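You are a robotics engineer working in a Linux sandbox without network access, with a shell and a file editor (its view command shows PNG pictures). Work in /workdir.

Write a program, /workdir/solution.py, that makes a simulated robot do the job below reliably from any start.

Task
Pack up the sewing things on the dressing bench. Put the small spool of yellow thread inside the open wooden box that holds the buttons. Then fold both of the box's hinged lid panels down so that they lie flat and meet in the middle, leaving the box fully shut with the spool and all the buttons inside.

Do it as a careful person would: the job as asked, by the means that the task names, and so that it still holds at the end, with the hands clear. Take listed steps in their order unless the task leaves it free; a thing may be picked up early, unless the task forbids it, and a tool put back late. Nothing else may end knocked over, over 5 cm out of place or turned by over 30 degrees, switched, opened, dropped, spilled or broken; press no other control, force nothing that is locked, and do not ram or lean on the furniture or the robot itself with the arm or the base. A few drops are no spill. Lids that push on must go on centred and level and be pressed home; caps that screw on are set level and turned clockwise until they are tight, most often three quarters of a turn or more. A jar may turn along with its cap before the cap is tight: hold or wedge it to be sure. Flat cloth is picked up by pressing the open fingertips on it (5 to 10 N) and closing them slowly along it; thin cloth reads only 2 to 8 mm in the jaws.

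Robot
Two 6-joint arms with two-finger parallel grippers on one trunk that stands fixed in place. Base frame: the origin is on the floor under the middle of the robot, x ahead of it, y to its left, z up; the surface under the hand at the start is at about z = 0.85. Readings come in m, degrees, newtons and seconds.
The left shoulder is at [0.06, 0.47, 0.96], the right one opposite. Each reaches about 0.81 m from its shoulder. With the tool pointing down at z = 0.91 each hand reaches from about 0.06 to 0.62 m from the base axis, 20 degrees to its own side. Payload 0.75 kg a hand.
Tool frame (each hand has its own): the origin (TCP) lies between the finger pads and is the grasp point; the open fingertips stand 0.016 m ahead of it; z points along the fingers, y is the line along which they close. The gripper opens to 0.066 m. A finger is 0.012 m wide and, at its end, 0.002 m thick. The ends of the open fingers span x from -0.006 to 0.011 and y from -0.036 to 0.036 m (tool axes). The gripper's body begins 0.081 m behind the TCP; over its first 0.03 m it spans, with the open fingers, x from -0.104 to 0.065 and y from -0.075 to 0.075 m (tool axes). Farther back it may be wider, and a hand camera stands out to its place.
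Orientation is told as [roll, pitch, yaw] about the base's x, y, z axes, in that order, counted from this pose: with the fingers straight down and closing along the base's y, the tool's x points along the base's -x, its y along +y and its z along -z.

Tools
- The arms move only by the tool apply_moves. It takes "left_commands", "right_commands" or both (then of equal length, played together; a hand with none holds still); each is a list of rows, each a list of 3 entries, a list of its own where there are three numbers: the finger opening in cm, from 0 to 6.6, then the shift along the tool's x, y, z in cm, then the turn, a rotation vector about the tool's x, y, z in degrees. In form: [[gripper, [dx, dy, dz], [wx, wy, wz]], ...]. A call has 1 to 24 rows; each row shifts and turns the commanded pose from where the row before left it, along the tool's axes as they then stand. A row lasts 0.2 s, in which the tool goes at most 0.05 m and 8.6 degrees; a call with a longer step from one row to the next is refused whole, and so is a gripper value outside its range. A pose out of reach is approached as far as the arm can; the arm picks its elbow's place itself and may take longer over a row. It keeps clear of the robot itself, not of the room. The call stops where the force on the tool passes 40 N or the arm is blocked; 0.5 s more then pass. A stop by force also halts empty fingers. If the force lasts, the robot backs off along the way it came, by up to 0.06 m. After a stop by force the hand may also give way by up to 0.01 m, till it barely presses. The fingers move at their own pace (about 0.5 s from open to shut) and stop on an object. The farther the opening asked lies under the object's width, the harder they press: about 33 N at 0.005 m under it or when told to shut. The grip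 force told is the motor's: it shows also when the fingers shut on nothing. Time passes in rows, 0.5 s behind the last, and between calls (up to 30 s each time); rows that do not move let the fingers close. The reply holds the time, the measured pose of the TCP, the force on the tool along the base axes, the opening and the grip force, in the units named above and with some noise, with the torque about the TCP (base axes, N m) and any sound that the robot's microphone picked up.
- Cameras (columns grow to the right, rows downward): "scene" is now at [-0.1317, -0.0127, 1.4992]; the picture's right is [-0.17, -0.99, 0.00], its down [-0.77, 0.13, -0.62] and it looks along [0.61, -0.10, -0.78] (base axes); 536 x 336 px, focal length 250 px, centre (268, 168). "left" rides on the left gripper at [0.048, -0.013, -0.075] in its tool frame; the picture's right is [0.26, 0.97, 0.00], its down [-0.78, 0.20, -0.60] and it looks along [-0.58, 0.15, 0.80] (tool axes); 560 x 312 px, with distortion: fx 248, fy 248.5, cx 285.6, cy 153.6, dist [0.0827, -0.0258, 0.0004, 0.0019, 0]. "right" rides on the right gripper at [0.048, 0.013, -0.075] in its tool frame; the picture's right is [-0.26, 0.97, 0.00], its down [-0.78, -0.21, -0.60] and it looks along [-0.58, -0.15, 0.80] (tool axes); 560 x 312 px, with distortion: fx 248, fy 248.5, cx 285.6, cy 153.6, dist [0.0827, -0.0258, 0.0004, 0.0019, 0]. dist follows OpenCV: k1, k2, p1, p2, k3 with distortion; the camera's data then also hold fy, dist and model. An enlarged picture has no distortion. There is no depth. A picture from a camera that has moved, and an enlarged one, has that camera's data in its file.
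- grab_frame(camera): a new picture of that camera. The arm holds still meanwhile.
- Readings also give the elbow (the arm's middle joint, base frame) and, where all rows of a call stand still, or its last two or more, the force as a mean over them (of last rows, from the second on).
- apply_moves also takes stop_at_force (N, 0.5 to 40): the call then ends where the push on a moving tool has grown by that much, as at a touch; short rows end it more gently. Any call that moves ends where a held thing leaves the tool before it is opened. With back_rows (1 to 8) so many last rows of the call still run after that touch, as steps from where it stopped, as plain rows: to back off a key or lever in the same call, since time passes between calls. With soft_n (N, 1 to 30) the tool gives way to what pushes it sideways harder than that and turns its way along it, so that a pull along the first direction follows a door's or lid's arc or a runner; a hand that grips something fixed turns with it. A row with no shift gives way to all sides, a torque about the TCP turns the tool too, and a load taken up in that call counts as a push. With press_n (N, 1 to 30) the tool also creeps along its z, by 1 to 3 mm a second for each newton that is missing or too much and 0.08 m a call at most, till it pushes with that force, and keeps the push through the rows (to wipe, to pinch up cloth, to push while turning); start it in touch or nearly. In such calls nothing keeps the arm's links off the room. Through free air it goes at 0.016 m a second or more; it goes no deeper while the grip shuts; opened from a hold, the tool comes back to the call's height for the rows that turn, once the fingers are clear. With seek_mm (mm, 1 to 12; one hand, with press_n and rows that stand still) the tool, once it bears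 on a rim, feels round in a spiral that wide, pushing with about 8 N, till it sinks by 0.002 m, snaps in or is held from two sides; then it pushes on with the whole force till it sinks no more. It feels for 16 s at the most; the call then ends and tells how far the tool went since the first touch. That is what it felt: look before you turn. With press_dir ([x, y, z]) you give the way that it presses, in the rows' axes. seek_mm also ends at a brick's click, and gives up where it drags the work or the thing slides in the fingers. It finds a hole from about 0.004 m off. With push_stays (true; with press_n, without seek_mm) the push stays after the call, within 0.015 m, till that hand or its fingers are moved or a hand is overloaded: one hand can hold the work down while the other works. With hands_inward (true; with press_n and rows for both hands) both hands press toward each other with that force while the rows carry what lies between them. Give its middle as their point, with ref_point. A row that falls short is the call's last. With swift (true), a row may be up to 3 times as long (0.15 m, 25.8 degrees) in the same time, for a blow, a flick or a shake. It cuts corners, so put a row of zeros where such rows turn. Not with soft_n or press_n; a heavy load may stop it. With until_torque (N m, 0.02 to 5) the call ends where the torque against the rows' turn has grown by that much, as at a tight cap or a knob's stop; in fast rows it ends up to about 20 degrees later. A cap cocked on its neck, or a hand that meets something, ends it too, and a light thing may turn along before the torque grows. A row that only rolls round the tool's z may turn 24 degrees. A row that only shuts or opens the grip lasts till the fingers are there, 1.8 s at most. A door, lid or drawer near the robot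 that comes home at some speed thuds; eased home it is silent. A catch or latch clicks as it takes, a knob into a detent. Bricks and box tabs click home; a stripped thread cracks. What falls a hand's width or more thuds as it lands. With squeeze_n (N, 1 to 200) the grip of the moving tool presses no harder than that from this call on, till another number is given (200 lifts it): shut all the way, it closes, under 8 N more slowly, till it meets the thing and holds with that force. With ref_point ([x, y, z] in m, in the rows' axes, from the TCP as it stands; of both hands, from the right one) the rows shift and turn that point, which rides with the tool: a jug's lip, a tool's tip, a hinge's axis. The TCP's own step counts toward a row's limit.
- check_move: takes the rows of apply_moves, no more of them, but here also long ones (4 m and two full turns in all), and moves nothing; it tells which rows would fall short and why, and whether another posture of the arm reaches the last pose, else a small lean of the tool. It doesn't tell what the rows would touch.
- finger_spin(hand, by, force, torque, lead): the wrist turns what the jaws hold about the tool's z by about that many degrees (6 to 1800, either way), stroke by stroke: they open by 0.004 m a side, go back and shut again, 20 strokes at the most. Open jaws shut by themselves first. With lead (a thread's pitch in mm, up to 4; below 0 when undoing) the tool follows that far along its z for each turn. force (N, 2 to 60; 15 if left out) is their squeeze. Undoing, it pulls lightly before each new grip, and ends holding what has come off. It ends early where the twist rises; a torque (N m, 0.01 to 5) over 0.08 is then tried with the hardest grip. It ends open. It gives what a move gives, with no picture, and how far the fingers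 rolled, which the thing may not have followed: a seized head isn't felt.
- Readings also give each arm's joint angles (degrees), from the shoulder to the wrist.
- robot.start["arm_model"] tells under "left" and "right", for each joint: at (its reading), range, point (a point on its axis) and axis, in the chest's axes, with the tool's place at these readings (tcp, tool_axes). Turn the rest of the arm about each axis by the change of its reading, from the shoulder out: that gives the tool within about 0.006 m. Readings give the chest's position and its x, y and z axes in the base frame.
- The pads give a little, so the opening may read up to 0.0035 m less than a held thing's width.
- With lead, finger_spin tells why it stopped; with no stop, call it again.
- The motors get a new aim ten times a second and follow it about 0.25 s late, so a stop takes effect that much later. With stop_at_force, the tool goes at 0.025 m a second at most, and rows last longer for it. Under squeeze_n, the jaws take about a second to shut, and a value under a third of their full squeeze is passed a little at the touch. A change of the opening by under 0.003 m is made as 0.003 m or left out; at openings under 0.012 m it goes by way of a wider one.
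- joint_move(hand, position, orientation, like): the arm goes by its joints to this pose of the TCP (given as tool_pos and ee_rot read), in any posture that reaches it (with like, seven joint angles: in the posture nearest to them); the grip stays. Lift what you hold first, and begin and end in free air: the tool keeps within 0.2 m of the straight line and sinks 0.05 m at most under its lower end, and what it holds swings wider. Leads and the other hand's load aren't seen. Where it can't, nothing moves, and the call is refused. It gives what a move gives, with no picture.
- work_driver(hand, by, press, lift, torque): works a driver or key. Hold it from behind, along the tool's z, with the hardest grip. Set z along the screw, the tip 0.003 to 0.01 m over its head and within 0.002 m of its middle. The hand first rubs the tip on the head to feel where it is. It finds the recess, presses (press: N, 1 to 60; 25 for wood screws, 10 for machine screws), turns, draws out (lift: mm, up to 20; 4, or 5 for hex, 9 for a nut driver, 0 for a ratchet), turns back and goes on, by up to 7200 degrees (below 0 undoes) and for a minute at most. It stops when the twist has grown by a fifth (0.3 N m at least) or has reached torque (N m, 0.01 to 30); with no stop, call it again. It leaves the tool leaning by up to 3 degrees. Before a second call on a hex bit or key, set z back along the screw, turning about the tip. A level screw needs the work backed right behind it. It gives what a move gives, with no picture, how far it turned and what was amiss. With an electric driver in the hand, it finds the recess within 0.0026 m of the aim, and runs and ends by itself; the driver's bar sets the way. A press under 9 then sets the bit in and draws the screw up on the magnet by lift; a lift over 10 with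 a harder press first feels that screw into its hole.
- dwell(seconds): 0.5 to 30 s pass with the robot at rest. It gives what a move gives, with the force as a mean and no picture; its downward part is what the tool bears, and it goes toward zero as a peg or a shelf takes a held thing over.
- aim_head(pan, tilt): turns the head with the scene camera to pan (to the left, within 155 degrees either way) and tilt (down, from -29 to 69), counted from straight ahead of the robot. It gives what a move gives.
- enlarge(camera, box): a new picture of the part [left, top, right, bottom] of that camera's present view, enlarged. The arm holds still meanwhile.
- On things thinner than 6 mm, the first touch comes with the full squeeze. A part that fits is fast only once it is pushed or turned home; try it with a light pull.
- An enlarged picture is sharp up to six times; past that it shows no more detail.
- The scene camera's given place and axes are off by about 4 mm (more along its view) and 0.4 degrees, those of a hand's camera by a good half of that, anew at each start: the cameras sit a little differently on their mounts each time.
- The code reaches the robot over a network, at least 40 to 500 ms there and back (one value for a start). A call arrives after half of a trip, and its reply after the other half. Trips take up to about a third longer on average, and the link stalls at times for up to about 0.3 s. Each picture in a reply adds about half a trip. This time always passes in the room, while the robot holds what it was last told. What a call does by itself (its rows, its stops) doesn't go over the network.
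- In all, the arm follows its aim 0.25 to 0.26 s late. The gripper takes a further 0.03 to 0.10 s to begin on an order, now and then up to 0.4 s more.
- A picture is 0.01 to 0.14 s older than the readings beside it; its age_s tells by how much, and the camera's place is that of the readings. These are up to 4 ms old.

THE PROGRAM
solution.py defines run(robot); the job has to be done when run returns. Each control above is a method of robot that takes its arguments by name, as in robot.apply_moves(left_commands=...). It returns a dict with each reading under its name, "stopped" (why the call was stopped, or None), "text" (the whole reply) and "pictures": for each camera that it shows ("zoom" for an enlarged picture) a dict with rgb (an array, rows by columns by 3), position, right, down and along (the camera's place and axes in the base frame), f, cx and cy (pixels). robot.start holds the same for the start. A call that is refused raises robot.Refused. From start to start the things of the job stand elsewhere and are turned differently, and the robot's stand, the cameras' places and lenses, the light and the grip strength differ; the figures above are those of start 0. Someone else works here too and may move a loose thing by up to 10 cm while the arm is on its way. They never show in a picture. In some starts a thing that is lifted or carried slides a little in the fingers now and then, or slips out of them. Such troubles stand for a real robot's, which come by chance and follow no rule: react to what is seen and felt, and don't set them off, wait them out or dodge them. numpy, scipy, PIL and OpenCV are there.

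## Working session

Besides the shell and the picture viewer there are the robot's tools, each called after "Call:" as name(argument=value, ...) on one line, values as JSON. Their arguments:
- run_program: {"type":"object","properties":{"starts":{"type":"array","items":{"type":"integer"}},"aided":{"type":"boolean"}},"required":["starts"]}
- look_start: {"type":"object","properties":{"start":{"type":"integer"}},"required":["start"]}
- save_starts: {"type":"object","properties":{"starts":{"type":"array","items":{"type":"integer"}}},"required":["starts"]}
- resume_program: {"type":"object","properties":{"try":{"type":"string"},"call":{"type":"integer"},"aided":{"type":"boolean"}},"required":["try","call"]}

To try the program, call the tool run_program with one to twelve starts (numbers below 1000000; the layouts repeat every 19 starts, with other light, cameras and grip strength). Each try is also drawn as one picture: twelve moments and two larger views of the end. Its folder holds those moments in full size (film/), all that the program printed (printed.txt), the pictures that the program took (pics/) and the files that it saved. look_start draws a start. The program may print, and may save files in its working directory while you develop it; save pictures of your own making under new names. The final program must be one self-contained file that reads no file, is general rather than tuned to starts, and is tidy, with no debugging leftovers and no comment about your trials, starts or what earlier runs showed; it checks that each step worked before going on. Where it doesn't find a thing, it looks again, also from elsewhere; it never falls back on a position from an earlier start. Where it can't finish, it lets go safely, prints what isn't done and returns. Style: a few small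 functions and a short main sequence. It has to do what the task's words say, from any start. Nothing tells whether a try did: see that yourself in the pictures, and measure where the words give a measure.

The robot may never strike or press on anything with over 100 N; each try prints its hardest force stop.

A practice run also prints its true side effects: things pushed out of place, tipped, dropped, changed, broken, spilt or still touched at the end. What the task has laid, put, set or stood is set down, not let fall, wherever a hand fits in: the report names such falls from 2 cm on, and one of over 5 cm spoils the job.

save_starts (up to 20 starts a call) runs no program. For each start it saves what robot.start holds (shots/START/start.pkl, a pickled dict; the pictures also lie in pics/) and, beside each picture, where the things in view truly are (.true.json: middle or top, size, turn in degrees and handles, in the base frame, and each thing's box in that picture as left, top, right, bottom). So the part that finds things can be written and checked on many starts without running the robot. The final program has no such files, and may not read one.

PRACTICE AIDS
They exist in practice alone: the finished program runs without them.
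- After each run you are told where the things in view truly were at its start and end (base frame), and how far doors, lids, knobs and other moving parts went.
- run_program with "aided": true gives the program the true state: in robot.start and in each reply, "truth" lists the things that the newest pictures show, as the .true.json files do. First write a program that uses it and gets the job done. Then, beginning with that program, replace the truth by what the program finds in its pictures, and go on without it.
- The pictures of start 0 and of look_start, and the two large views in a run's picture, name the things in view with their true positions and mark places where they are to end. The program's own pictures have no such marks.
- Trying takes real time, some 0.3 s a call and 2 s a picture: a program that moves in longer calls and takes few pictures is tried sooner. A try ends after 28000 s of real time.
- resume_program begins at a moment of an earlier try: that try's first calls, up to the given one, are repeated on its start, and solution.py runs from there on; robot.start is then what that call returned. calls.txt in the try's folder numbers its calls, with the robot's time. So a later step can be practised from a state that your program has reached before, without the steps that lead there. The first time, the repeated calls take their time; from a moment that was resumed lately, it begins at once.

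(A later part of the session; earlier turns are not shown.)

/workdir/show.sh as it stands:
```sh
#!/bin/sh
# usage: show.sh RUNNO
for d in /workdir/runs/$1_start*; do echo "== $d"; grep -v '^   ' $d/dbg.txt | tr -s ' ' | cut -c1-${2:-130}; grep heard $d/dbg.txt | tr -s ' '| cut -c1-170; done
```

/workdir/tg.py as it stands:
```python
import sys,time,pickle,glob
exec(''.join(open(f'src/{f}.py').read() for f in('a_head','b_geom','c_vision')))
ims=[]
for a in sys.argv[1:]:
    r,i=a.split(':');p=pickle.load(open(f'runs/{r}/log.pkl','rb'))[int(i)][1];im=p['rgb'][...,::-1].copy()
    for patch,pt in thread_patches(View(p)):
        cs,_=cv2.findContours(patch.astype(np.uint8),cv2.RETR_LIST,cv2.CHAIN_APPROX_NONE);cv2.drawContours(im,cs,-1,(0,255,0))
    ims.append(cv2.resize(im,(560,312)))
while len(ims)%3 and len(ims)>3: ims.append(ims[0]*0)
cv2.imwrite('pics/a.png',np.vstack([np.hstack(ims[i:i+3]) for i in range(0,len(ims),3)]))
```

Call:
run_program(starts=[133,134,135,137,141,143,145,147], aided=true)

```text
start 133: the program ran to its end; ended at 108 s after 76 calls; force stops 0; side effects: spool was dropped, not set down; thread spool was let fall 7 cm into its place; picture: runs/016_start133/film.png
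truly, at the start (base frame, m): thread spool middle [0.481, -0.364, 0.872], turned 120.0 degrees; button box middle [0.36, -0.033, 0.885], turned 83.0 degrees; button box left lid middle [0.341, -0.176, 0.984], turned to 100.0 degrees (shut 0.0, open 100.0); button box right lid middle [0.379, 0.11, 0.984], turned to 100.0 degrees (shut 0.0, open 100.0); coat button middle [0.329, -0.12, 0.858], turned -97.0 degrees; coat button middle [0.378, -0.126, 0.858], turned -97.0 degrees; coat button middle [0.323, -0.083, 0.858], turned -97.0 degrees; coat button middle [0.373, -0.089, 0.858], turned -97.0 degrees; coat button middle [0.338, -0.048, 0.858], turned -97.0 degrees; coat button middle [0.387, -0.055, 0.858], turned -97.0 degrees; coat button middle [0.333, -0.011, 0.858], turned -97.0 degrees; coat button middle [0.382, -0.018, 0.858], turned -97.0 degrees; coat button middle [0.347, 0.023, 0.858], turned -97.0 degrees; coat button middle [0.397, 0.017, 0.858], turned -97.0 degrees; coat button middle [0.342, 0.06, 0.858], turned -97.0 degrees; coat button middle [0.391, 0.054, 0.858], turned -97.0 degrees
truly, at the end (base frame, m): thread spool middle [0.371, -0.038, 0.88], turned 96.0 degrees; button box middle [0.36, -0.033, 0.885], turned 83.0 degrees; button box left lid middle [0.341, -0.176, 0.984], turned to 100.0 degrees (shut 0.0, open 100.0); button box right lid middle [0.379, 0.11, 0.984], turned to 100.0 degrees (shut 0.0, open 100.0); make-up mirror glass middle [0.595, -0.65, 1.035], turned to 0.0 degrees (shut 0.0, open 40.0); gel brush middle [0.545, -0.448, 0.855], turned -90.0 degrees; cleaning tablet middle [0.54, 0.409, 0.853], turned 180.0 degrees; small heated roller middle [0.575, 0.5, 0.88], turned 180.0 degrees; cleaning tablet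 middle [0.548, 0.377, 0.853], turned 180.0 degrees; cleaning tablet middle [0.54, 0.345, 0.853], turned 180.0 degrees; small heated roller middle [0.595, 0.445, 0.88], turned 180.0 degrees; make-up mirror button middle [0.559, -0.644, 0.869], slid to -0.0 (shut 0.0, open 0.003); press-on nail stand middle [0.57, -0.315, 0.858], turned -90.0 degrees; nail gel pot lid middle [0.615, -0.515, 0.854], turned 180.0 degrees
truly, parts that move: button box left lid turns from 0 (shut) to 100 (open) degrees: 100 at the start, 100 to 100 on the way, 100 at the end; button box right lid turns from 0 (shut) to 100 (open) degrees: 100 at the start, 100 to 100 on the way, 100 at the end; make-up mirror glass turns from 0 (shut) to 40 (open) degrees: 0 at the start, 0 to 0 on the way, 0 at the end; teeth drawer slides from 0 (shut) to 380 (open) mm: 0 at the start, 0 to 0 on the way, 0 at the end; make-up mirror button slides from 0 (shut) to 3 (open) mm: -0 at the start, -0 to -0 on the way, -0 at the end
14 Starting over: the spool is not where it was seen.
47 Starting over: harness drop.
107 Done: the spool is in the box and both lids are shut.

start 134: the program ran to its end; ended at 97 s after 62 calls; force stops 0; side effects: none; picture: runs/016_start134/film.png
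truly, at the start (base frame, m): thread spool middle [0.292, -0.172, 0.872], turned -114.0 degrees; button box middle [0.309, 0.059, 0.885], turned 101.0 degrees; button box left lid middle [0.338, -0.083, 0.984], turned to 100.0 degrees (shut 0.0, open 100.0); button box right lid middle [0.281, 0.201, 0.984], turned to 100.0 degrees (shut 0.0, open 100.0); coat button middle [0.307, -0.033, 0.858], turned -79.0 degrees; coat button middle [0.29, 0.0, 0.858], turned -79.0 degrees; coat button middle [0.356, -0.023, 0.858], turned -79.0 degrees; coat button middle [0.339, 0.01, 0.858], turned -79.0 degrees; coat button middle [0.293, 0.037, 0.858], turned -79.0 degrees; coat button middle [0.342, 0.047, 0.858], turned -79.0 degrees; coat button middle [0.325, 0.08, 0.858], turned -79.0 degrees; coat button middle [0.311, 0.151, 0.858], turned -79.0 degrees; coat button middle [0.279, 0.108, 0.858], turned -79.0 degrees; coat button middle [0.328, 0.118, 0.858], turned -79.0 degrees; soother middle [0.517, -0.158, 0.863], turned -110.0 degrees; comb middle [0.52, -0.015, 0.852], turned -92.0 degrees
truly, at the end (base frame, m): thread spool middle [0.316, 0.061, 0.87], turned 100.0 degrees; button box middle [0.32, 0.058, 0.885], turned 105.0 degrees; button box left lid middle [0.356, -0.082, 0.984], turned to 100.0 degrees (shut 0.0, open 100.0); button box right lid middle [0.283, 0.198, 0.984], turned to 100.0 degrees (shut 0.0, open 100.0); make-up mirror glass middle [0.545, -0.6, 1.035], turned to 0.0 degrees (shut 0.0, open 40.0); small heated roller middle [0.525, 0.55, 0.88], turned 180.0 degrees; gel brush middle [0.495, -0.398, 0.855], turned -90.0 degrees; small heated roller middle [0.545, 0.495, 0.88], turned 180.0 degrees; lit make-up mirror middle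 [0.545, -0.6, 0.943], turned -100.0 degrees; soaking beaker middle [0.555, 0.325, 0.893], turned 180.0 degrees; nail gel pot lid middle [0.565, -0.465, 0.854], turned 180.0 degrees; mouth guard middle [0.568, 0.418, 0.855], turned -120.0 degrees; nail gel pot middle [0.575, -0.405, 0.86], turned -90.0 degrees; press-on nail stand middle [0.52, -0.265, 0.858], turned -90.0 degrees; coat button middle [0.316, 0.15, 0.858], turned -76.0 degrees; toothbrush head middle [0.692, -0.505, 1.029], turned -90.0 degrees
truly, parts that move: button box left lid turns from 0 (shut) to 100 (open) degrees: 100 at the start, 100 to 100 on the way, 100 at the end; button box right lid turns from 0 (shut) to 100 (open) degrees: 100 at the start, 100 to 100 on the way, 100 at the end; make-up mirror glass turns from 0 (shut) to 40 (open) degrees: 0 at the start, 0 to 0 on the way, 0 at the end; teeth drawer slides from 0 (shut) to 380 (open) mm: 0 at the start, 0 to 0 on the way, 0 at the end
36 Starting over: harness drop.
95 Done: the spool is in the box and both lids are shut.

start 135: the program ran to its end; ended at 119 s after 90 calls; force stops 0; side effects: none; picture: runs/016_start135/film.png
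truly, at the start (base frame, m): thread spool middle [0.256, -0.277, 0.872], turned -106.0 degrees; button box middle [0.376, -0.059, 0.885], turned 95.0 degrees; button box left lid middle [0.388, -0.203, 0.984], turned to 100.0 degrees (shut 0.0, open 100.0); button box right lid middle [0.364, 0.085, 0.984], turned to 100.0 degrees (shut 0.0, open 100.0); coat button middle [0.339, 0.028, 0.858], turned -85.0 degrees; coat button middle [0.364, -0.15, 0.858], turned -85.0 degrees; coat button middle [0.351, -0.115, 0.858], turned -85.0 degrees; coat button middle [0.352, -0.007, 0.858], turned -85.0 degrees; coat button middle [0.388, 0.032, 0.858], turned -85.0 degrees; coat button middle [0.345, -0.044, 0.858], turned -85.0 degrees; coat button middle [0.413, -0.146, 0.858], turned -85.0 degrees; coat button middle [0.358, -0.079, 0.858], turned -85.0 degrees; coat button middle [0.4, -0.111, 0.858], turned -85.0 degrees; coat button middle [0.401, -0.003, 0.858], turned -85.0 degrees; coat button middle [0.394, -0.039, 0.858], turned -85.0 degrees; coat button middle [0.407, -0.074, 0.858], turned -85.0 degrees
truly, at the end (base frame, m): thread spool middle [0.379, -0.053, 0.88], turned -161.0 degrees; button box middle [0.376, -0.059, 0.885], turned 95.0 degrees; button box left lid middle [0.388, -0.203, 0.984], turned to 100.0 degrees (shut 0.0, open 100.0); button box right lid middle [0.364, 0.085, 0.984], turned to 100.0 degrees (shut 0.0, open 100.0); make-up mirror glass middle [0.545, -0.6, 1.035], turned to 0.0 degrees (shut 0.0, open 40.0); small heated roller middle [0.525, 0.55, 0.88], turned 180.0 degrees; gel brush middle [0.495, -0.398, 0.855], turned -90.0 degrees; small heated roller middle [0.545, 0.495, 0.88], turned 180.0 degrees; make-up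 mirror button middle [0.51, -0.594, 0.869], slid to -0.0 (shut 0.0, open 0.003); soaking beaker middle [0.555, 0.325, 0.893], turned -180.0 degrees; lit make-up mirror middle [0.545, -0.6, 0.943], turned -100.0 degrees; nail gel pot lid middle [0.565, -0.465, 0.854], turned -180.0 degrees; mouth guard middle [0.568, 0.418, 0.855], turned -120.0 degrees; nail gel pot middle [0.575, -0.405, 0.86], turned -90.0 degrees; toothbrush head middle [0.692, -0.505, 1.029], turned -90.0 degrees; coat button middle [0.364, -0.15, 0.858], turned -85.0 degrees
truly, parts that move: button box left lid turns from 0 (shut) to 100 (open) degrees: 100 at the start, 100 to 100 on the way, 100 at the end; button box right lid turns from 0 (shut) to 100 (open) degrees: 100 at the start, 100 to 100 on the way, 100 at the end; make-up mirror glass turns from 0 (shut) to 40 (open) degrees: 0 at the start, 0 to 0 on the way, 0 at the end; teeth drawer slides from 0 (shut) to 380 (open) mm: 0 at the start, 0 to 0 on the way, 0 at the end; make-up mirror button slides from 0 (shut) to 3 (open) mm: -0 at the start, -0 to -0 on the way, -0 at the end
30 Starting over: harness drop.
118 Done: the spool is in the box and both lids are shut.

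start 137: the program ran to its end; ended at 78 s after 53 calls; force stops 0; side effects: spool was dropped, not set down; thread spool was let fall 6 cm into its place; picture: runs/016_start137/film.png
truly, at the start (base frame, m): thread spool middle [0.303, -0.313, 0.872], turned 106.0 degrees; button box middle [0.304, -0.098, 0.885], turned 97.0 degrees; button box left lid middle [0.323, -0.241, 0.984], turned to 100.0 degrees (shut 0.0, open 100.0); button box right lid middle [0.285, 0.045, 0.984], turned to 100.0 degrees (shut 0.0, open 100.0); coat button middle [0.345, -0.183, 0.858], turned -83.0 degrees; coat button middle [0.331, -0.149, 0.858], turned -83.0 degrees; coat button middle [0.286, -0.119, 0.858], turned -83.0 degrees; coat button middle [0.336, -0.112, 0.858], turned -83.0 degrees; press-on nail middle [0.52, -0.283, 0.867], turned -90.0 degrees; press-on nail middle [0.52, -0.299, 0.867], turned -90.0 degrees; press-on nail middle [0.52, -0.315, 0.867], turned -90.0 degrees; soother middle [0.517, -0.208, 0.863], turned -110.0 degrees; press-on nail middle [0.52, -0.331, 0.867], turned -90.0 degrees; press-on nail middle [0.52, -0.347, 0.867], turned -90.0 degrees; press-on nail stand middle [0.52, -0.315, 0.858], turned -90.0 degrees; small heated roller middle [0.525, 0.5, 0.88], turned 180.0 degrees
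truly, at the end (base frame, m): thread spool middle [0.304, -0.098, 0.87], turned 93.0 degrees; button box middle [0.304, -0.098, 0.885], turned 97.0 degrees; button box left lid middle [0.323, -0.241, 0.984], turned to 100.0 degrees (shut 0.0, open 100.0); button box right lid middle [0.285, 0.045, 0.984], turned to 100.0 degrees (shut 0.0, open 100.0); make-up mirror glass middle [0.545, -0.65, 1.035], turned to 0.0 degrees (shut 0.0, open 40.0); gel brush middle [0.495, -0.448, 0.855], turned -90.0 degrees; small heated roller middle [0.525, 0.5, 0.88], turned 180.0 degrees; cleaning tablet middle [0.49, 0.409, 0.853], turned 180.0 degrees; small heated roller middle [0.545, 0.445, 0.88], turned 180.0 degrees; cleaning tablet middle [0.498, 0.377, 0.853], turned 180.0 degrees; make-up mirror button middle [0.509, -0.644, 0.869], slid to -0.0 (shut 0.0, open 0.003); coat button middle [0.296, -0.19, 0.858], turned -83.0 degrees; nail gel pot lid middle [0.565, -0.515, 0.854], turned 180.0 degrees; coat button middle [0.345, -0.183, 0.858], turned -83.0 degrees; nail gel pot middle [0.575, -0.455, 0.86], turned -90.0 degrees; lit make-up mirror middle [0.545, -0.65, 0.943], turned -100.0 degrees
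truly, parts that move: button box left lid turns from 0 (shut) to 100 (open) degrees: 100 at the start, 100 to 100 on the way, 100 at the end; button box right lid turns from 0 (shut) to 100 (open) degrees: 100 at the start, 100 to 100 on the way, 100 at the end; make-up mirror glass turns from 0 (shut) to 40 (open) degrees: 0 at the start, 0 to 0 on the way, 0 at the end; teeth drawer slides from 0 (shut) to 380 (open) mm: 0 at the start, 0 to 0 on the way, 0 at the end; make-up mirror button slides from 0 (shut) to 3 (open) mm: -0 at the start, -0 to -0 on the way, -0 at the end
29 Starting over: harness drop.
77 Done: the spool is in the box and both lids are shut.

start 141: the program ran to its end; ended at 102 s after 58 calls; force stops 0; side effects: none; picture: runs/016_start141/film.png
truly, at the start (base frame, m): thread spool middle [0.297, -0.17, 0.872], turned 56.0 degrees; button box middle [0.334, 0.05, 0.885], turned -114.0 degrees; button box left lid middle [0.393, 0.182, 0.984], turned to 100.0 degrees (shut 0.0, open 100.0); button box right lid middle [0.275, -0.082, 0.984], turned to 100.0 degrees (shut 0.0, open 100.0); coat button middle [0.343, 0.144, 0.858], turned 66.0 degrees; coat button middle [0.338, 0.107, 0.858], turned 66.0 degrees; coat button middle [0.279, -0.024, 0.858], turned 66.0 degrees; coat button middle [0.325, -0.044, 0.858], turned 66.0 degrees; coat button middle [0.389, 0.124, 0.858], turned 66.0 degrees; coat button middle [0.314, 0.079, 0.858], turned 66.0 degrees; coat button middle [0.383, 0.087, 0.858], turned 66.0 degrees; coat button middle [0.33, -0.007, 0.858], turned 66.0 degrees; coat button middle [0.285, 0.013, 0.858], turned 66.0 degrees; coat button middle [0.36, 0.058, 0.858], turned 66.0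 degrees; coat button middle [0.308, 0.042, 0.858], turned 66.0 degrees; coat button middle [0.354, 0.021, 0.858], turned 66.0 degrees
truly, at the end (base frame, m): thread spool middle [0.33, 0.028, 0.87], turned 2.0 degrees; button box middle [0.334, 0.05, 0.885], turned -114.0 degrees; button box left lid middle [0.393, 0.182, 0.984], turned to 100.0 degrees (shut 0.0, open 100.0); button box right lid middle [0.275, -0.082, 0.984], turned to 100.0 degrees (shut 0.0, open 100.0); make-up mirror glass middle [0.545, -0.65, 1.035], turned to 0.0 degrees (shut 0.0, open 40.0); gel brush middle [0.495, -0.448, 0.855], turned -90.0 degrees; small heated roller middle [0.525, 0.5, 0.88], turned 180.0 degrees; small heated roller middle [0.545, 0.445, 0.88], turned 180.0 degrees; cleaning tablet middle [0.498, 0.377, 0.853], turned -180.0 degrees; cleaning tablet middle [0.49, 0.345, 0.853], turned -180.0 degrees; press-on nail stand middle [0.52, -0.315, 0.858], turned -90.0 degrees; nail gel pot lid middle [0.565, -0.515, 0.854], turned -180.0 degrees; nail gel pot middle [0.575, -0.455, 0.86], turned -90.0 degrees; lit make-up mirror middle [0.545, -0.65, 0.943], turned -100.0 degrees; mouth guard middle [0.568, 0.368, 0.855], turned -120.0 degrees; rose wax pot middle [0.576, 0.6, 0.902], turned -90.0 degrees
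truly, parts that move: button box left lid turns from 0 (shut) to 100 (open) degrees: 100 at the start, 100 to 100 on the way, 100 at the end; button box right lid turns from 0 (shut) to 100 (open) degrees: 100 at the start, 100 to 100 on the way, 100 at the end; make-up mirror glass turns from 0 (shut) to 40 (open) degrees: 0 at the start, 0 to 0 on the way, 0 at the end; teeth drawer slides from 0 (shut) to 380 (open) mm: 0 at the start, 0 to 0 on the way, 0 at the end
37 Starting over: harness drop.
99 Done: the spool is in the box and both lids are shut.

start 143: the program ran to its end; ended at 142 s after 147 calls; force stops 0; side effects: spool was dropped, not set down; thread spool was let fall 14 cm into its place; picture: runs/016_start143/film.png
truly, at the start (base frame, m): thread spool middle [0.366, -0.348, 0.872], turned -22.0 degrees; button box middle [0.342, -0.115, 0.885], turned 69.0 degrees; button box left lid middle [0.289, -0.25, 0.984], turned to 100.0 degrees (shut 0.0, open 100.0); button box right lid middle [0.395, 0.019, 0.984], turned to 100.0 degrees (shut 0.0, open 100.0); coat button middle [0.337, -0.21, 0.858], turned -111.0 degrees; coat button middle [0.341, -0.173, 0.858], turned -111.0 degrees; press-on nail middle [0.52, -0.331, 0.867], turned -90.0 degrees; press-on nail middle [0.52, -0.347, 0.867], turned -90.0 degrees; press-on nail middle [0.52, -0.315, 0.867], turned -90.0 degrees; press-on nail middle [0.52, -0.299, 0.867], turned -90.0 degrees; press-on nail middle [0.52, -0.283, 0.867], turned -90.0 degrees; coat button middle [0.363, -0.143, 0.858], turned -111.0 degrees; press-on nail stand middle [0.52, -0.315, 0.858], turned -90.0 degrees; gel brush middle [0.495, -0.448, 0.855], turned -90.0 degrees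; coat button middle [0.317, -0.125, 0.858], turned -111.0 degrees; soother middle [0.517, -0.208, 0.863], turned -110.0 degrees
truly, at the end (base frame, m): thread spool middle [0.343, -0.305, 0.864], turned -90.0 degrees; button box middle [0.342, -0.115, 0.885], turned 69.0 degrees; button box left lid middle [0.289, -0.25, 0.984], turned to 100.0 degrees (shut 0.0, open 100.0); button box right lid middle [0.395, 0.019, 0.984], turned to 100.0 degrees (shut 0.0, open 100.0); make-up mirror glass middle [0.545, -0.65, 1.035], turned to 0.0 degrees (shut 0.0, open 40.0); gel brush middle [0.495, -0.448, 0.855], turned -90.0 degrees; small heated roller middle [0.525, 0.5, 0.88], turned 180.0 degrees; cleaning tablet middle [0.49, 0.409, 0.853], turned 180.0 degrees; small heated roller middle [0.545, 0.445, 0.88], turned 180.0 degrees; cleaning tablet middle [0.498, 0.377, 0.853], turned 180.0 degrees; make-up mirror button middle [0.509, -0.644, 0.869], slid to -0.0 (shut 0.0, open 0.003); press-on nail stand middle [0.52, -0.315, 0.858], turned -90.0 degrees; nail gel pot lid middle [0.565, -0.515, 0.854], turned 180.0 degrees; nail gel pot middle [0.575, -0.455, 0.86], turned -90.0 degrees; lit make-up mirror middle [0.545, -0.65, 0.943], turned -100.0 degrees; rose wax pot middle [0.576, 0.6, 0.902], turned -90.0 degrees
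truly, parts that move: button box left lid turns from 0 (shut) to 100 (open) degrees: 100 at the start, 100 to 100 on the way, 100 at the end; button box right lid turns from 0 (shut) to 100 (open) degrees: 100 at the start, 100 to 100 on the way, 100 at the end; make-up mirror glass turns from 0 (shut) to 40 (open) degrees: 0 at the start, 0 to 0 on the way, 0 at the end; teeth drawer slides from 0 (shut) to 380 (open) mm: 0 at the start, 0 to 0 on the way, 0 at the end; make-up mirror button slides from 0 (shut) to 3 (open) mm: -0 at the start, -0 to -0 on the way, -0 at the end
26 Starting over: harness drop.
41 Starting over: no hand can get at the spool.
53 Starting over: no hand can get at the spool.
66 Starting over: no hand can get at the spool.
79 Starting over: no hand can get at the spool.
91 Starting over: no hand can get at the spool.
104 Starting over: no hand can get at the spool.
117 Starting over: no hand can get at the spool.
130 Starting over: no hand can get at the spool.
142 Starting over: no hand can get at the spool.
142 Not done: the spool is not in the box, and the lids are left open.

start 145: the program ran to its end; ended at 78 s after 51 calls; force stops 0; side effects: thread spool was let fall 5 cm into its place; picture: runs/016_start145/film.png
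truly, at the start (base frame, m): thread spool middle [0.335, -0.392, 0.872], turned 19.0 degrees; button box middle [0.363, -0.096, 0.885], turned 85.0 degrees; button box left lid middle [0.349, -0.24, 0.984], turned to 100.0 degrees (shut 0.0, open 100.0); button box right lid middle [0.377, 0.048, 0.984], turned to 100.0 degrees (shut 0.0, open 100.0); coat button middle [0.378, -0.152, 0.858], turned -95.0 degrees; press-on nail middle [0.52, -0.315, 0.867], turned -90.0 degrees; press-on nail middle [0.52, -0.331, 0.867], turned -90.0 degrees; press-on nail middle [0.52, -0.299, 0.867], turned -90.0 degrees; press-on nail middle [0.52, -0.347, 0.867], turned -90.0 degrees; press-on nail middle [0.52, -0.283, 0.867], turned -90.0 degrees; press-on nail stand middle [0.52, -0.315, 0.858], turned -90.0 degrees; gel brush middle [0.495, -0.448, 0.855], turned -90.0 degrees; coat button middle [0.341, -0.112, 0.858], turned -95.0 degrees; soother middle [0.517, -0.208, 0.863], turned -110.0 degrees; coat button middle [0.391, -0.117, 0.858], turned -95.0 degrees; small heated roller middle [0.525, 0.5, 0.88], turned 180.0 degrees
truly, at the end (base frame, m): thread spool middle [0.366, -0.064, 0.88], turned -92.0 degrees; button box middle [0.363, -0.096, 0.885], turned 85.0 degrees; button box left lid middle [0.349, -0.24, 0.984], turned to 100.0 degrees (shut 0.0, open 100.0); button box right lid middle [0.377, 0.048, 0.984], turned to 100.0 degrees (shut 0.0, open 100.0); make-up mirror glass middle [0.545, -0.65, 1.035], turned to 0.0 degrees (shut 0.0, open 40.0); small heated roller middle [0.525, 0.5, 0.88], turned 180.0 degrees; cleaning tablet middle [0.49, 0.409, 0.853], turned -180.0 degrees; gel brush middle [0.495, -0.448, 0.855], turned -90.0 degrees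; cleaning tablet middle [0.498, 0.377, 0.853], turned -180.0 degrees; small heated roller middle [0.545, 0.445, 0.88], turned 180.0 degrees; cleaning tablet middle [0.49, 0.345, 0.853], turned -180.0 degrees; make-up mirror button middle [0.51, -0.644, 0.869], slid to -0.0 (shut 0.0, open 0.003); nail gel pot lid middle [0.565, -0.515, 0.854], turned -180.0 degrees; coat button middle [0.335, -0.184, 0.858], turned -95.0 degrees; nail gel pot middle [0.575, -0.455, 0.86], turned -90.0 degrees; coat button middle [0.384, -0.188, 0.858], turned -95.0 degrees
truly, parts that move: button box left lid turns from 0 (shut) to 100 (open) degrees: 100 at the start, 100 to 100 on the way, 100 at the end; button box right lid turns from 0 (shut) to 100 (open) degrees: 100 at the start, 100 to 100 on the way, 100 at the end; make-up mirror glass turns from 0 (shut) to 40 (open) degrees: 0 at the start, 0 to 0 on the way, 0 at the end; teeth drawer slides from 0 (shut) to 380 (open) mm: 0 at the start, 0 to 0 on the way, 0 at the end; make-up mirror button slides from 0 (shut) to 3 (open) mm: -0 at the start, -0 to -0 on the way, -0 at the end
29 Starting over: harness drop.
76 Done: the spool is in the box and both lids are shut.

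start 147: the program ran to its end; ended at 135 s after 93 calls; force stops 0; side effects: none; picture: runs/016_start147/film.png
truly, at the start (base frame, m): thread spool middle [0.39, -0.257, 0.872], turned 172.0 degrees; button box middle [0.36, 0.192, 0.885], turned -147.0 degrees; button box left lid middle [0.482, 0.27, 0.984], turned to 100.0 degrees (shut 0.0, open 100.0); button box right lid middle [0.238, 0.114, 0.984], turned to 100.0 degrees (shut 0.0, open 100.0); coat button middle [0.359, 0.227, 0.858], turned 32.0 degrees; make-up mirror glass middle [0.595, -0.5, 1.035], turned to 0.0 degrees (shut 0.0, open 40.0); coat button middle [0.334, 0.199, 0.858], turned 33.0 degrees; coat button middle [0.395, 0.238, 0.858], turned 33.0 degrees; coat button middle [0.42, 0.266, 0.858], turned 33.0 degrees; coat button middle [0.386, 0.185, 0.858], turned 33.0 degrees; coat button middle [0.361, 0.157, 0.858], turned 33.0 degrees; coat button middle [0.422, 0.196, 0.858], turned 33.0 degrees; coat button middle [0.447, 0.223, 0.858], turned 33.0 degrees; make-up mirror button middle [0.56, -0.494, 0.869], slid to -0.0 (shut 0.0, open 0.003); lit make-up mirror middle [0.595, -0.5, 0.943], turned -100.0 degrees; gel brush middle [0.545, -0.298, 0.855], turned -90.0 degrees
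truly, at the end (base frame, m): thread spool middle [0.395, 0.205, 0.87], turned -157.0 degrees; button box middle [0.36, 0.192, 0.885], turned -148.0 degrees; button box left lid middle [0.482, 0.27, 0.984], turned to 100.0 degrees (shut 0.0, open 100.0); button box right lid middle [0.238, 0.114, 0.984], turned to 100.0 degrees (shut 0.0, open 100.0); make-up mirror glass middle [0.595, -0.5, 1.035], turned to 0.0 degrees (shut 0.0, open 40.0); coat button middle [0.42, 0.266, 0.858], turned 32.0 degrees; coat button middle [0.359, 0.227, 0.858], turned 32.0 degrees; coat button middle [0.395, 0.239, 0.858], turned 33.0 degrees; make-up mirror button middle [0.56, -0.494, 0.869], slid to -0.0 (shut 0.0, open 0.003); coat button middle [0.447, 0.223, 0.858], turned 32.0 degrees; lit make-up mirror middle [0.595, -0.5, 0.943], turned -100.0 degrees; soaking beaker middle [0.605, 0.425, 0.893], turned -180.0 degrees; coat button middle [0.381, 0.183, 0.858], turned 34.0 degrees; coat button middle [0.427, 0.198, 0.858], turned 34.0 degrees; small heated roller middle [0.595, 0.595, 0.88], turned 180.0 degrees; gel brush middle [0.545, -0.298, 0.855], turned -90.0 degrees
truly, parts that move: button box left lid turns from 0 (shut) to 100 (open) degrees: 100 at the start, 100 to 100 on the way, 100 at the end; button box right lid turns from 0 (shut) to 100 (open) degrees: 100 at the start, 100 to 100 on the way, 100 at the end; make-up mirror glass turns from 0 (shut) to 40 (open) degrees: 0 at the start, 0 to 0 on the way, 0 at the end; make-up mirror button slides from 0 (shut) to 3 (open) mm: -0 at the start, -0 to -0 on the way, -0 at the end; teeth drawer slides from 0 (shut) to 380 (open) mm: 0 at the start, 0 to 0 on the way, 0 at the end; soaps drawer slides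 from 0 (shut) to 380 (open) mm: 0 at the start, 0 to 0 on the way, 0 at the end; make-up drawer slides from 0 (shut) to 380 (open) mm: 0 at the start, 0 to 0 on the way, 0 at the end
29 Starting over: harness drop.
134 Done: the spool is in the box and both lids are shut.
```

```bash
cd /workdir && ./show.sh 016 150 | grep -v 'spool [a-z]* 0.0 \| check \| box ' | awk '/==/{n=0} n++<24'
```

```text
== /workdir/runs/016_start133
5.0 #3 spool scene 0.946 [ 0.5 -0.371 0.873 0. 0. 1. ] err [19. -7. 1.] tilt 0 120.0
5.0 #3 plan right [ 0.5 -0.371 0.881 12.749 0. ] [ 0.373 -0.035 0.887 24.235 0. ]
PRINT Starting over: the spool is not where it was seen.
19.5 #8 spool scene 0.935 [ 0.493 -0.367 0.88 0. 0. 1. ] err [12. -3. 8.] tilt 0 120.0
19.5 #8 plan right [ 0.493 -0.367 0.888 13.427 0. ] [ 0.373 -0.036 0.894 24.16 0. ]
27.6 #9 spool right 0.898 [ 0.485 -0.363 0.868 0. 0. 1. ] err [ 4. 1. -4.] tilt 0 120.0
29.9 #10 spool right 0.941 [ 0.483 -0.362 0.872 0. 0. 1. ] err [2. 2. 0.] tilt 0 120.0
HARNESS drop 1.0 [ 0.3724 -0.0358 0.9871]
PRINT Starting over: harness drop.
53.8 #14 spool scene 0.76 [ 0.355 -0.025 0.878 0. 0. 1. ] err [20. -1. -3.] tilt 164 81.0
53.8 #14 plan right [ 0.355 -0.025 0.886 -3.556 0. ] [ 0.373 -0.036 0.886 24.185 0. ]
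67.5 #15 spool right 0.713 [ 0.339 -0.019 0.877 0. 0. 1. ] err [ 4. 5. -4.] tilt 164 81.0
70.6 #16 spool right 0.732 [ 0.338 -0.018 0.882 0. 0. 1. ] err [3. 6. 1.] tilt 164 81.0
96.8 #17 set down [0.002 0.002 0.006]
99.2 #19 spool right 0.754 [ 0.373 -0.032 0.882 0. 0. 1. ] err [2. 6. 2.] tilt 171 96.0
106.9 #23 spool scene 0.917 [ 0.389 -0.041 0.877 0. 0. 1. ] err [18. -3. -3.] tilt 171 96.0
 45.8 r [ 0.373 -0.036 0.984 24.16 0. ] lag [-1. 0. 1.] w 0.0495 F [10.8, 14.3, 6.5] ['heard: thud']
== /workdir/runs/016_start134
7.5 #3 spool scene 0.955 [ 0.296 -0.168 0.874 0. 0. 1. ] err [4. 4. 2.] tilt 0 -114.0
7.5 #3 plan right [ 0.296 -0.168 0.882 32.019 26. ] [ 0.3 0.133 0.888 78.325 26. ]
17.3 #4 spool right 0.95 [ 0.285 -0.179 0.878 0. 0. 1. ] err [-7. -7. 6.] tilt 0 -114.0
19.1 #5 spool right 0.965 [ 0.288 -0.179 0.875 0. 0. 1. ] err [-4. -7. 3.] tilt 0 -114.0
HARNESS drop 1.0 [0.2919 0.0935 0.9764]
PRINT Starting over: harness drop.
43.2 #9 spool scene 0.915 [ 0.365 0.058 0.875 -0.43 0.903 0. ] err [-0. 5. 5.] tilt 90 -154.0
43.2 #9 plan left [ 0.365 0.058 0.883 25.468 18. ] [ 0.315 0.062 0.883 -77.974 18. ]
54.8 #10 spool left 0.923 [ 0.369 0.047 0.868 -0.354 0.935 0. ] err [ 4. -6. -2.] tilt 90 -154.0
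59.5 #11 spool left 0.928 [ 0.373 0.047 0.868 -0.394 0.919 0. ] err [-1. -8. -2.] tilt 90 -152.0
86.5 #12 set down [-0. -0.003 -0.004]
89.0 #13 spool left 0.915 [0.319 0.06 0.869 0.998 0.07 0. ] err [ 3. -1. -1.] tilt 90 100.0
95.4 #17 spool scene 0.965 [0.321 0.066 0.869 0.985 0.175 0. ] err [ 5. 5. -1.] tilt 90 100.0
== /workdir/runs/016_start135
7.2 #3 spool scene 0.941 [ 0.251 -0.273 0.874 0. 0. 1. ] err [-5. 4. 2.] tilt 0 -106.0
7.2 #3 plan right [ 0.251 -0.273 0.882 105.95 10. ] [ 0.375 -0.055 0.888 32.795 10. ]
15.5 #4 spool right 0.937 [ 0.256 -0.274 0.876 0. 0. 1. ] err [-0. 3. 4.] tilt 0 -106.0
17.3 #5 spool right 0.955 [ 0.257 -0.276 0.876 0. 0. 1. ] err [1. 1. 4.] tilt 0 -106.0
HARNESS drop 0.45 [ 0.2868 -0.2297 1.1205]
PRINT Starting over: harness drop.
34.6 #9 spool scene 0.935 [ 0.284 -0.223 0.873 0. 0. 1. ] err [-5. 3. 1.] tilt 0 -129.0
34.6 #9 plan right [ 0.284 -0.223 0.881 27.831 44. ] [ 0.29 -0.34 0.881 -20.524 44. ]
44.4 #10 spool right 0.954 [ 0.288 -0.232 0.876 0. 0. 1. ] err [-1. -6. 4.] tilt 0 -129.0
47.0 #11 spool right 0.963 [ 0.292 -0.231 0.875 0. 0. 1. ] err [ 3. -5. 3.] tilt 0 -129.0
71.0 #12 set down [ 0.002 -0. -0.005]
73.3 #13 spool right 0.952 [ 0.285 -0.338 0.875 0. 0. 1. ] err [-10. -4. 3.] tilt 0 -174.0
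78.1 #17 spool scene 0.953 [ 0.289 -0.329 0.874 0. 0. 1. ] err [-6. 5. 2.] tilt 0 -174.0
78.1 #17 plan right [ 0.289 -0.329 0.882 21.525 0. ] [ 0.374 -0.055 0.888 32.877 0. ]
85.4 #18 spool right 0.933 [ 0.293 -0.333 0.878 0. 0. 1. ] err [-2. 1. 6.] tilt 0 -174.0
87.1 #19 spool right 0.922 [ 0.293 -0.333 0.879 0. 0. 1. ] err [-2. 1. 7.] tilt 0 -174.0
109.8 #20 set down [0.002 0. 0.005]
112.0 #21 spool right 0.809 [ 0.38 -0.053 0.876 0. 0. 1. ] err [ 1. -0. -4.] tilt 8 -161.0
118.2 #25 spool scene 0.922 [ 0.38 -0.049 0.877 0. 0. 1. ] err [ 1. 4. -3.] tilt 8 -161.0
 28.7 r [ 0.29 -0.226 1.12 85.049 10. ] lag [-3. -2. 1.] w 0.0499 F [-6.7, -7.2, -7.1] ['heard: thud']
== /workdir/runs/016_start137
3.9 #3 spool scene 0.942 [ 0.304 -0.311 0.873 0. 0. 1. ] err [1. 2. 1.] tilt 0 106.0
3.9 #3 plan right [ 0.304 -0.311 0.881 73.038 35. ] [ 0.299 -0.062 0.887 99.687 35. ]
12.2 #4 spool right 0.921 [ 0.303 -0.32 0.882 0. 0. 1. ] err [-0. -7. 10.] tilt 0 106.0
13.8 #5 spool right 0.948 [ 0.304 -0.32 0.879 0. 0. 1. ] err [ 1. -7. 7.] tilt 0 106.0
HARNESS drop 1.0 [ 0.3078 -0.1133 0.9677]
PRINT Starting over: harness drop.
35.1 #9 spool scene 0.918 [ 0.352 -0.035 0.872 -0.205 0.979 0. ] err [-1. 2. 1.] tilt 90 -165.0
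35.1 #9 plan right [ 0.352 -0.035 0.88 11.821 18. ] [ 0.305 -0.097 0.88 96.754 18. ]
45.3 #10 spool right 0.942 [ 0.35 -0.041 0.877 -0.351 0.937 0. ] err [-3. -4. 6.] tilt 90 -165.0
46.9 #11 spool right 0.909 [ 0.35 -0.043 0.876 -0.298 0.955 0. ] err [-3. -6. 5.] tilt 90 -165.0
68.2 #12 set down [0.002 0.001 0.005]
70.4 #13 spool right 0.916 [ 0.304 -0.102 0.878 0.995 0.103 0. ] err [ 0. -4. 8.] tilt 90 93.0
76.8 #17 spool scene 0.952 [ 0.302 -0.095 0.873 0.998 0.065 0. ] err [-2. 3. 3.] tilt 90 93.0
== /workdir/runs/016_start141
7.7 #3 spool scene 0.966 [ 0.294 -0.164 0.871 0. 0. 1. ] err [-3. 6. -1.] tilt 0 56.0
7.7 #3 plan right [ 0.294 -0.164 0.879 72.52 35. ] [ 0.405 -0.22 0.879 15.929 35. ]
19.1 #4 spool right 0.957 [ 0.295 -0.169 0.873 0. 0. 1. ] err [-2. 1. 1.] tilt 0 56.0
25.0 #5 spool right 0.962 [ 0.296 -0.168 0.875 0. 0. 1. ] err [-1. 2. 3.] tilt 0 56.0
HARNESS drop 1.0 [ 0.3531 -0.2367 0.9544]
PRINT Starting over: harness drop.
42.8 #9 spool scene 0.958 [ 0.322 -0.201 0.865 -0.56 0.828 0. ] err [-5. 7. 1.] tilt 90 35.0
42.8 #9 plan right [ 0.322 -0.201 0.873 34.084 10. ] [ 0.316 0.022 0.879 2.55 10. ]
57.7 #10 spool right 0.955 [ 0.328 -0.213 0.868 -0.544 0.839 0. ] err [ 1. -5. 4.] tilt 90 35.0
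61.4 #11 spool right 0.959 [ 0.329 -0.211 0.867 -0.593 0.805 0. ] err [ 2. -3. 3.] tilt 90 35.0
88.3 #12 set down [0.003 0.003 0.004]
90.8 #13 spool right 0.92 [0.336 0.021 0.87 0. 1. 0. ] err [ 6. -7. 0.] tilt 90 2.0
99.0 #17 spool scene 0.917 [0.325 0.036 0.871 0.035 0.999 0. ] err [-5. 8. 1.] tilt 90 2.0
== /workdir/runs/016_start143
3.6 #3 spool scene 0.956 [ 0.372 -0.357 0.872 0. 0. 1. ] err [ 6. -9. -0.] tilt 0 -22.0
3.6 #3 plan right [ 0.372 -0.357 0.88 39.938 10. ] [ 0.347 -0.121 0.886 70.55 10. ]
13.5 #4 spool right 0.939 [ 0.369 -0.345 0.873 0. 0. 1. ] err [3. 3. 1.] tilt 0 -22.0
16.4 #5 spool right 0.964 [ 0.367 -0.346 0.872 0. 0. 1. ] err [1. 2. 0.] tilt 0 -22.0
HARNESS drop 0.45 [ 0.5055 -0.3242 1.0103]
PRINT Starting over: harness drop.
30.4 #8 look right [ 0.367 -0.346 0.872] [ 0.274 -0.384 1.112 21.9 0. ]
34.3 #10 spool right 0.894 [ 0.345 -0.291 0.869 0.999 0.033 0. ] err [ 2. 14. 5.] tilt 90 -90.0
34.3 #10 look right [ 0.345 -0.291 0.869] [ 0.299 -0.351 1.049 52.103 0. ]
38.0 #12 spool right 0.938 [ 0.343 -0.294 0.871 1. 0. 0. ] err [-0. 11. 7.] tilt 90 -90.0
PRINT Starting over: no hand can get at the spool.
43.2 #16 look right [ 0.343 -0.294 0.871] [ 0.257 -0.347 1.111 31.911 0. ]
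47.3 #18 spool right 0.934 [ 0.342 -0.288 0.871 1. 0. 0. ] err [-1. 17. 7.] tilt 90 -90.0
47.3 #18 look right [ 0.342 -0.288 0.871] [ 0.296 -0.349 1.051 52.78 0. ]
50.7 #20 spool right 0.936 [ 0.343 -0.293 0.87 1. 0. 0. ] err [-0. 12. 6.] tilt 90 -90.0
PRINT Starting over: no hand can get at the spool.
55.9 #24 look right [ 0.343 -0.293 0.87 ] [ 0.257 -0.346 1.11 32.065 0. ]
60.0 #26 spool right 0.931 [ 0.342 -0.289 0.872 1. 0.018 0. ] err [-1. 16. 8.] tilt 90 -90.0
60.0 #26 look right [ 0.342 -0.289 0.872] [ 0.296 -0.349 1.052 52.737 0. ]
63.4 #28 spool right 0.933 [ 0.342 -0.294 0.872 0.999 0.035 0. ] err [-1. 11. 8.] tilt 90 -90.0
PRINT Starting over: no hand can get at the spool.
68.5 #32 look right [ 0.342 -0.294 0.872] [ 0.257 -0.347 1.112 31.974 0. ]
72.5 #34 spool right 0.928 [ 0.344 -0.288 0.869 1. 0. 0. ] err [ 1. 17. 5.] tilt 90 -90.0
== /workdir/runs/016_start145
4.1 #3 spool scene 0.962 [ 0.334 -0.395 0.873 0. 0. 1. ] err [-1. -3. 1.] tilt 0 19.0
4.1 #3 plan right [ 0.334 -0.395 0.881 15.415 0. ] [ 0.365 -0.099 0.887 20.575 0. ]
11.8 #4 spool right 0.914 [ 0.336 -0.388 0.88 0. 0. 1. ] err [1. 4. 8.] tilt 0 19.0
13.8 #5 spool right 0.936 [ 0.335 -0.39 0.878 0. 0. 1. ] err [0. 2. 6.] tilt 0 19.0
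HARNESS drop 1.0 [ 0.3669 -0.0999 0.9676]
PRINT Starting over: harness drop.
35.7 #9 spool scene 0.955 [ 0.407 -0.087 0.881 0. 0. 1. ] err [-1. -3. 3.] tilt 180 -168.0
35.7 #9 plan right [ 0.407 -0.087 0.889 -2.125 18. ] [ 0.368 -0.063 0.889 82.875 18. ]
46.1 #10 spool right 0.9 [ 0.401 -0.085 0.889 0. 0. 1. ] err [-7. -1. 11.] tilt 180 -168.0
48.1 #11 spool right 0.939 [ 0.405 -0.087 0.884 0. 0. 1. ] err [-3. -3. 6.] tilt 180 -168.0
67.1 #12 set down [-0.001 0.001 0.009]
69.4 #13 spool right 0.901 [ 0.368 -0.051 0.879 0. 0. 1. ] err [ 2. 13. -1.] tilt 171 -92.0
76.2 #17 spool scene 0.862 [ 0.37 -0.068 0.877 0. 0. 1. ] err [ 4. -4. -3.] tilt 171 -92.0
== /workdir/runs/016_start147
4.1 #3 spool scene 0.952 [ 0.393 -0.26 0.876 0. 0. 1. ] err [ 3. -3. 4.] tilt 0 172.0
4.1 #3 plan right [ 0.393 -0.26 0.884 32.265 10. ] [ 0.445 -0.06 0.884 46.801 10. ]
13.2 #4 spool right 0.941 [ 0.389 -0.257 0.874 0. 0. 1. ] err [-1. 0. 2.] tilt 0 172.0
18.0 #5 spool right 0.913 [ 0.389 -0.261 0.874 0. 0. 1. ] err [-1. -4. 2.] tilt 0 172.0
HARNESS drop 0.7 [ 0.4162 -0.1388 0.9685]
PRINT Starting over: harness drop.
34.2 #9 spool scene 0.907 [ 0.526 -0.144 0.866 -0.845 0.534 0. ] err [ 2. -3. 2.] tilt 90 58.0
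34.2 #9 plan right [ 0.526 -0.144 0.874 57.703 10. ] [ 0.385 -0.06 0.874 51.597 10. ]
45.0 #10 spool right 0.925 [ 0.523 -0.146 0.872 -0.73 0.683 0. ] err [-1. -5. 8.] tilt 90 58.0
46.9 #11 spool right 0.937 [ 0.522 -0.146 0.868 -0.797 0.604 0. ] err [-2. -5. 4.] tilt 90 58.0
73.0 #12 set down [ 0. 0.001 -0.003]
75.5 #13 spool right 0.942 [ 0.383 -0.054 0.87 -0.805 0.593 0. ] err [-4. -5. 6.] tilt 90 61.0
81.6 #17 spool scene 0.914 [ 0.384 -0.053 0.87 -0.871 0.492 0. ] err [-3. -4. 6.] tilt 90 61.0
81.6 #17 plan left [ 0.384 -0.053 0.878 -119.471 35. ] [ 0.391 0.207 0.884 31.531 35. ]
93.6 #18 spool left 0.933 [ 0.387 -0.044 0.872 -0.856 0.517 0. ] err [0. 5. 8.] tilt 90 61.0
95.5 #19 spool left 0.919 [ 0.388 -0.042 0.871 -0.848 0.53 0. ] err [1. 7. 7.] tilt 90 61.0
126.0 #20 set down [ 0.003 0. -0.002]
128.5 #21 spool left 0.956 [ 0.384 0.203 0.873 -0.442 0.897 0. ] err [-11. -2. 3.] tilt 90 -157.0
133.6 #25 spool scene 0.914 [ 0.391 0.197 0.876 -0.386 0.923 0. ] err [-4. -8. 6.] tilt 90 -157.0
 27.5 r [ 0.415 -0.137 0.972 41.956 10. ] lag [ 2. -0. -3.] w 0.05 F [-4.3, -5.1, -0.5] ['heard: thud']
```

```bash
cd /workdir && head -30 runs/016_start133/dbg.txt | tr -s ' ' | cut -c1-150; python3 tg.py 016_start133:3 016_start133:4 016_start133:9 016_start143:10 016_start143:11 016_start143:12
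```

```text
 0.8 l [0.28 0.47 1.15 0. 0. ] lag [ 4. -0. -1.] w 0.066 F [10.2, -1.1, 11.1] 
 3.8 r [ 0.28 -0.47 1.15 0. 0. ] lag [ 4. -1. -2.] w 0.066 F [11.2, -0.1, 7.5] 
5.0 #1 box 0.866 [ 0.373 -0.035 83. 100. 100. ] err [13.1 -2.3 0. ]
5.0 #3 spool scene 0.946 [ 0.5 -0.371 0.873 0. 0. 1. ] err [19. -7. 1.] tilt 0 120.0
5.0 #3 plan right [ 0.5 -0.371 0.881 12.749 0. ] [ 0.373 -0.035 0.887 24.235 0. ]
 8.7 r [ 0.28 -0.47 1.15 0. 0. ] lag [ 3. -3. -2.] w 0.052 F [10.9, 0.2, 9.0] 
 12.3 r [ 0.5 -0.371 0.971 12.749 0. ] lag [ 0. -0. 7.] w 0.052 F [1.8, -0.5, 6.1] 
 13.8 r [ 0.5 -0.37 0.925 12.749 0. ] lag [1. 0. 6.] w 0.052 F [2.7, 0.0, 6.9] 
13.8 #4 spool right 0.0 [ 0.453 -0.366 0.865 0.908 0.419 0. ] err [-28. -2. -7.] tilt 0 120.0
13.8 #4 spool right 0.0 [ 0.453 -0.366 0.865 0.908 0.419 0. ] err [-28. -2. -7.] tilt 0 120.0
PRINT Starting over: the spool is not where it was seen.
 18.3 r [ 0.28 -0.47 1.15 0. 0. ] lag [ 2. -1. -7.] w 0.052 F [2.1, 1.1, -7.8] 
19.5 #6 box 0.866 [ 0.373 -0.036 82.75 100. 100. ] err [13.4 -3.1 -0.2]
19.5 #8 spool scene 0.935 [ 0.493 -0.367 0.88 0. 0. 1. ] err [12. -3. 8.] tilt 0 120.0
19.5 #8 plan right [ 0.493 -0.367 0.888 13.427 0. ] [ 0.373 -0.036 0.894 24.16 0. ]
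 22.7 r [ 0.28 -0.47 1.15 0. 0. ] lag [ 2. -1. -5.] w 0.052 F [3.8, 0.4, -4.5] 
 26.1 r [ 0.493 -0.367 0.978 13.427 0. ] lag [0. 0. 7.] w 0.052 F [1.6, -0.5, 6.1] 
 27.6 r [ 0.493 -0.367 0.931 13.427 0. ] lag [1. 1. 5.] w 0.052 F [2.2, -0.3, 6.5] 
27.6 #9 spool right 0.898 [ 0.485 -0.363 0.868 0. 0. 1. ] err [ 4. 1. -4.] tilt 0 120.0
 29.9 r [ 0.484 -0.364 0.878 13.427 0. ] lag [2. 1. 5.] w 0.052 F [2.9, -0.2, 4.8] 
29.9 #10 spool right 0.941 [ 0.483 -0.362 0.872 0. 0. 1. ] err [2. 2. 0.] tilt 0 120.0
 31.3 r [ 0.48 -0.363 0.879 13.427 0. ] lag [ 0. 1. -1.] w 0.052 F [8.6, 0.3, 3.1] 
 32.2 r [ 0.482 -0.363 0.885 13.427 0. ] lag [-3. -0. -7.] w 0.052 F [-7.5, -2.8, -5.0] 
 33.1 r [ 0.486 -0.362 0.891 13.427 0. ] lag [-4. 0. -6.] w 0.052 F [-9.3, -3.2, -3.7] 
 34.6 r [ 0.486 -0.362 0.891 13.427 0. ] lag [-3. 0. -5.] w 0.0274 F [-2.1, -1.1, -0.3] 
 36.7 r [ 0.483 -0.362 0.974 13.427 0. ] lag [ -1. 1. -17.] w 0.0274 F [0.4, 0.9, -7.8] 
 42.5 r [ 0.373 -0.036 0.997 24.16 2. ] lag [ 0. -1. 5.] w 0.0274 F [-9.7, -12.9, -2.6] 
 43.4 r [ 0.373 -0.036 0.984 24.16 0. ] lag [-1. 0. 3.] w 0.0274 F [-16.2, -23.2, -7.9] 
HARNESS drop 1.0 [ 0.3724 -0.0358 0.9871]
 45.8 r [ 0.373 -0.036 0.984 24.16 0. ] lag [-1. 0. 1.] w 0.0495 F [10.8, 14.3, 6.5] ['heard: thud']
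```

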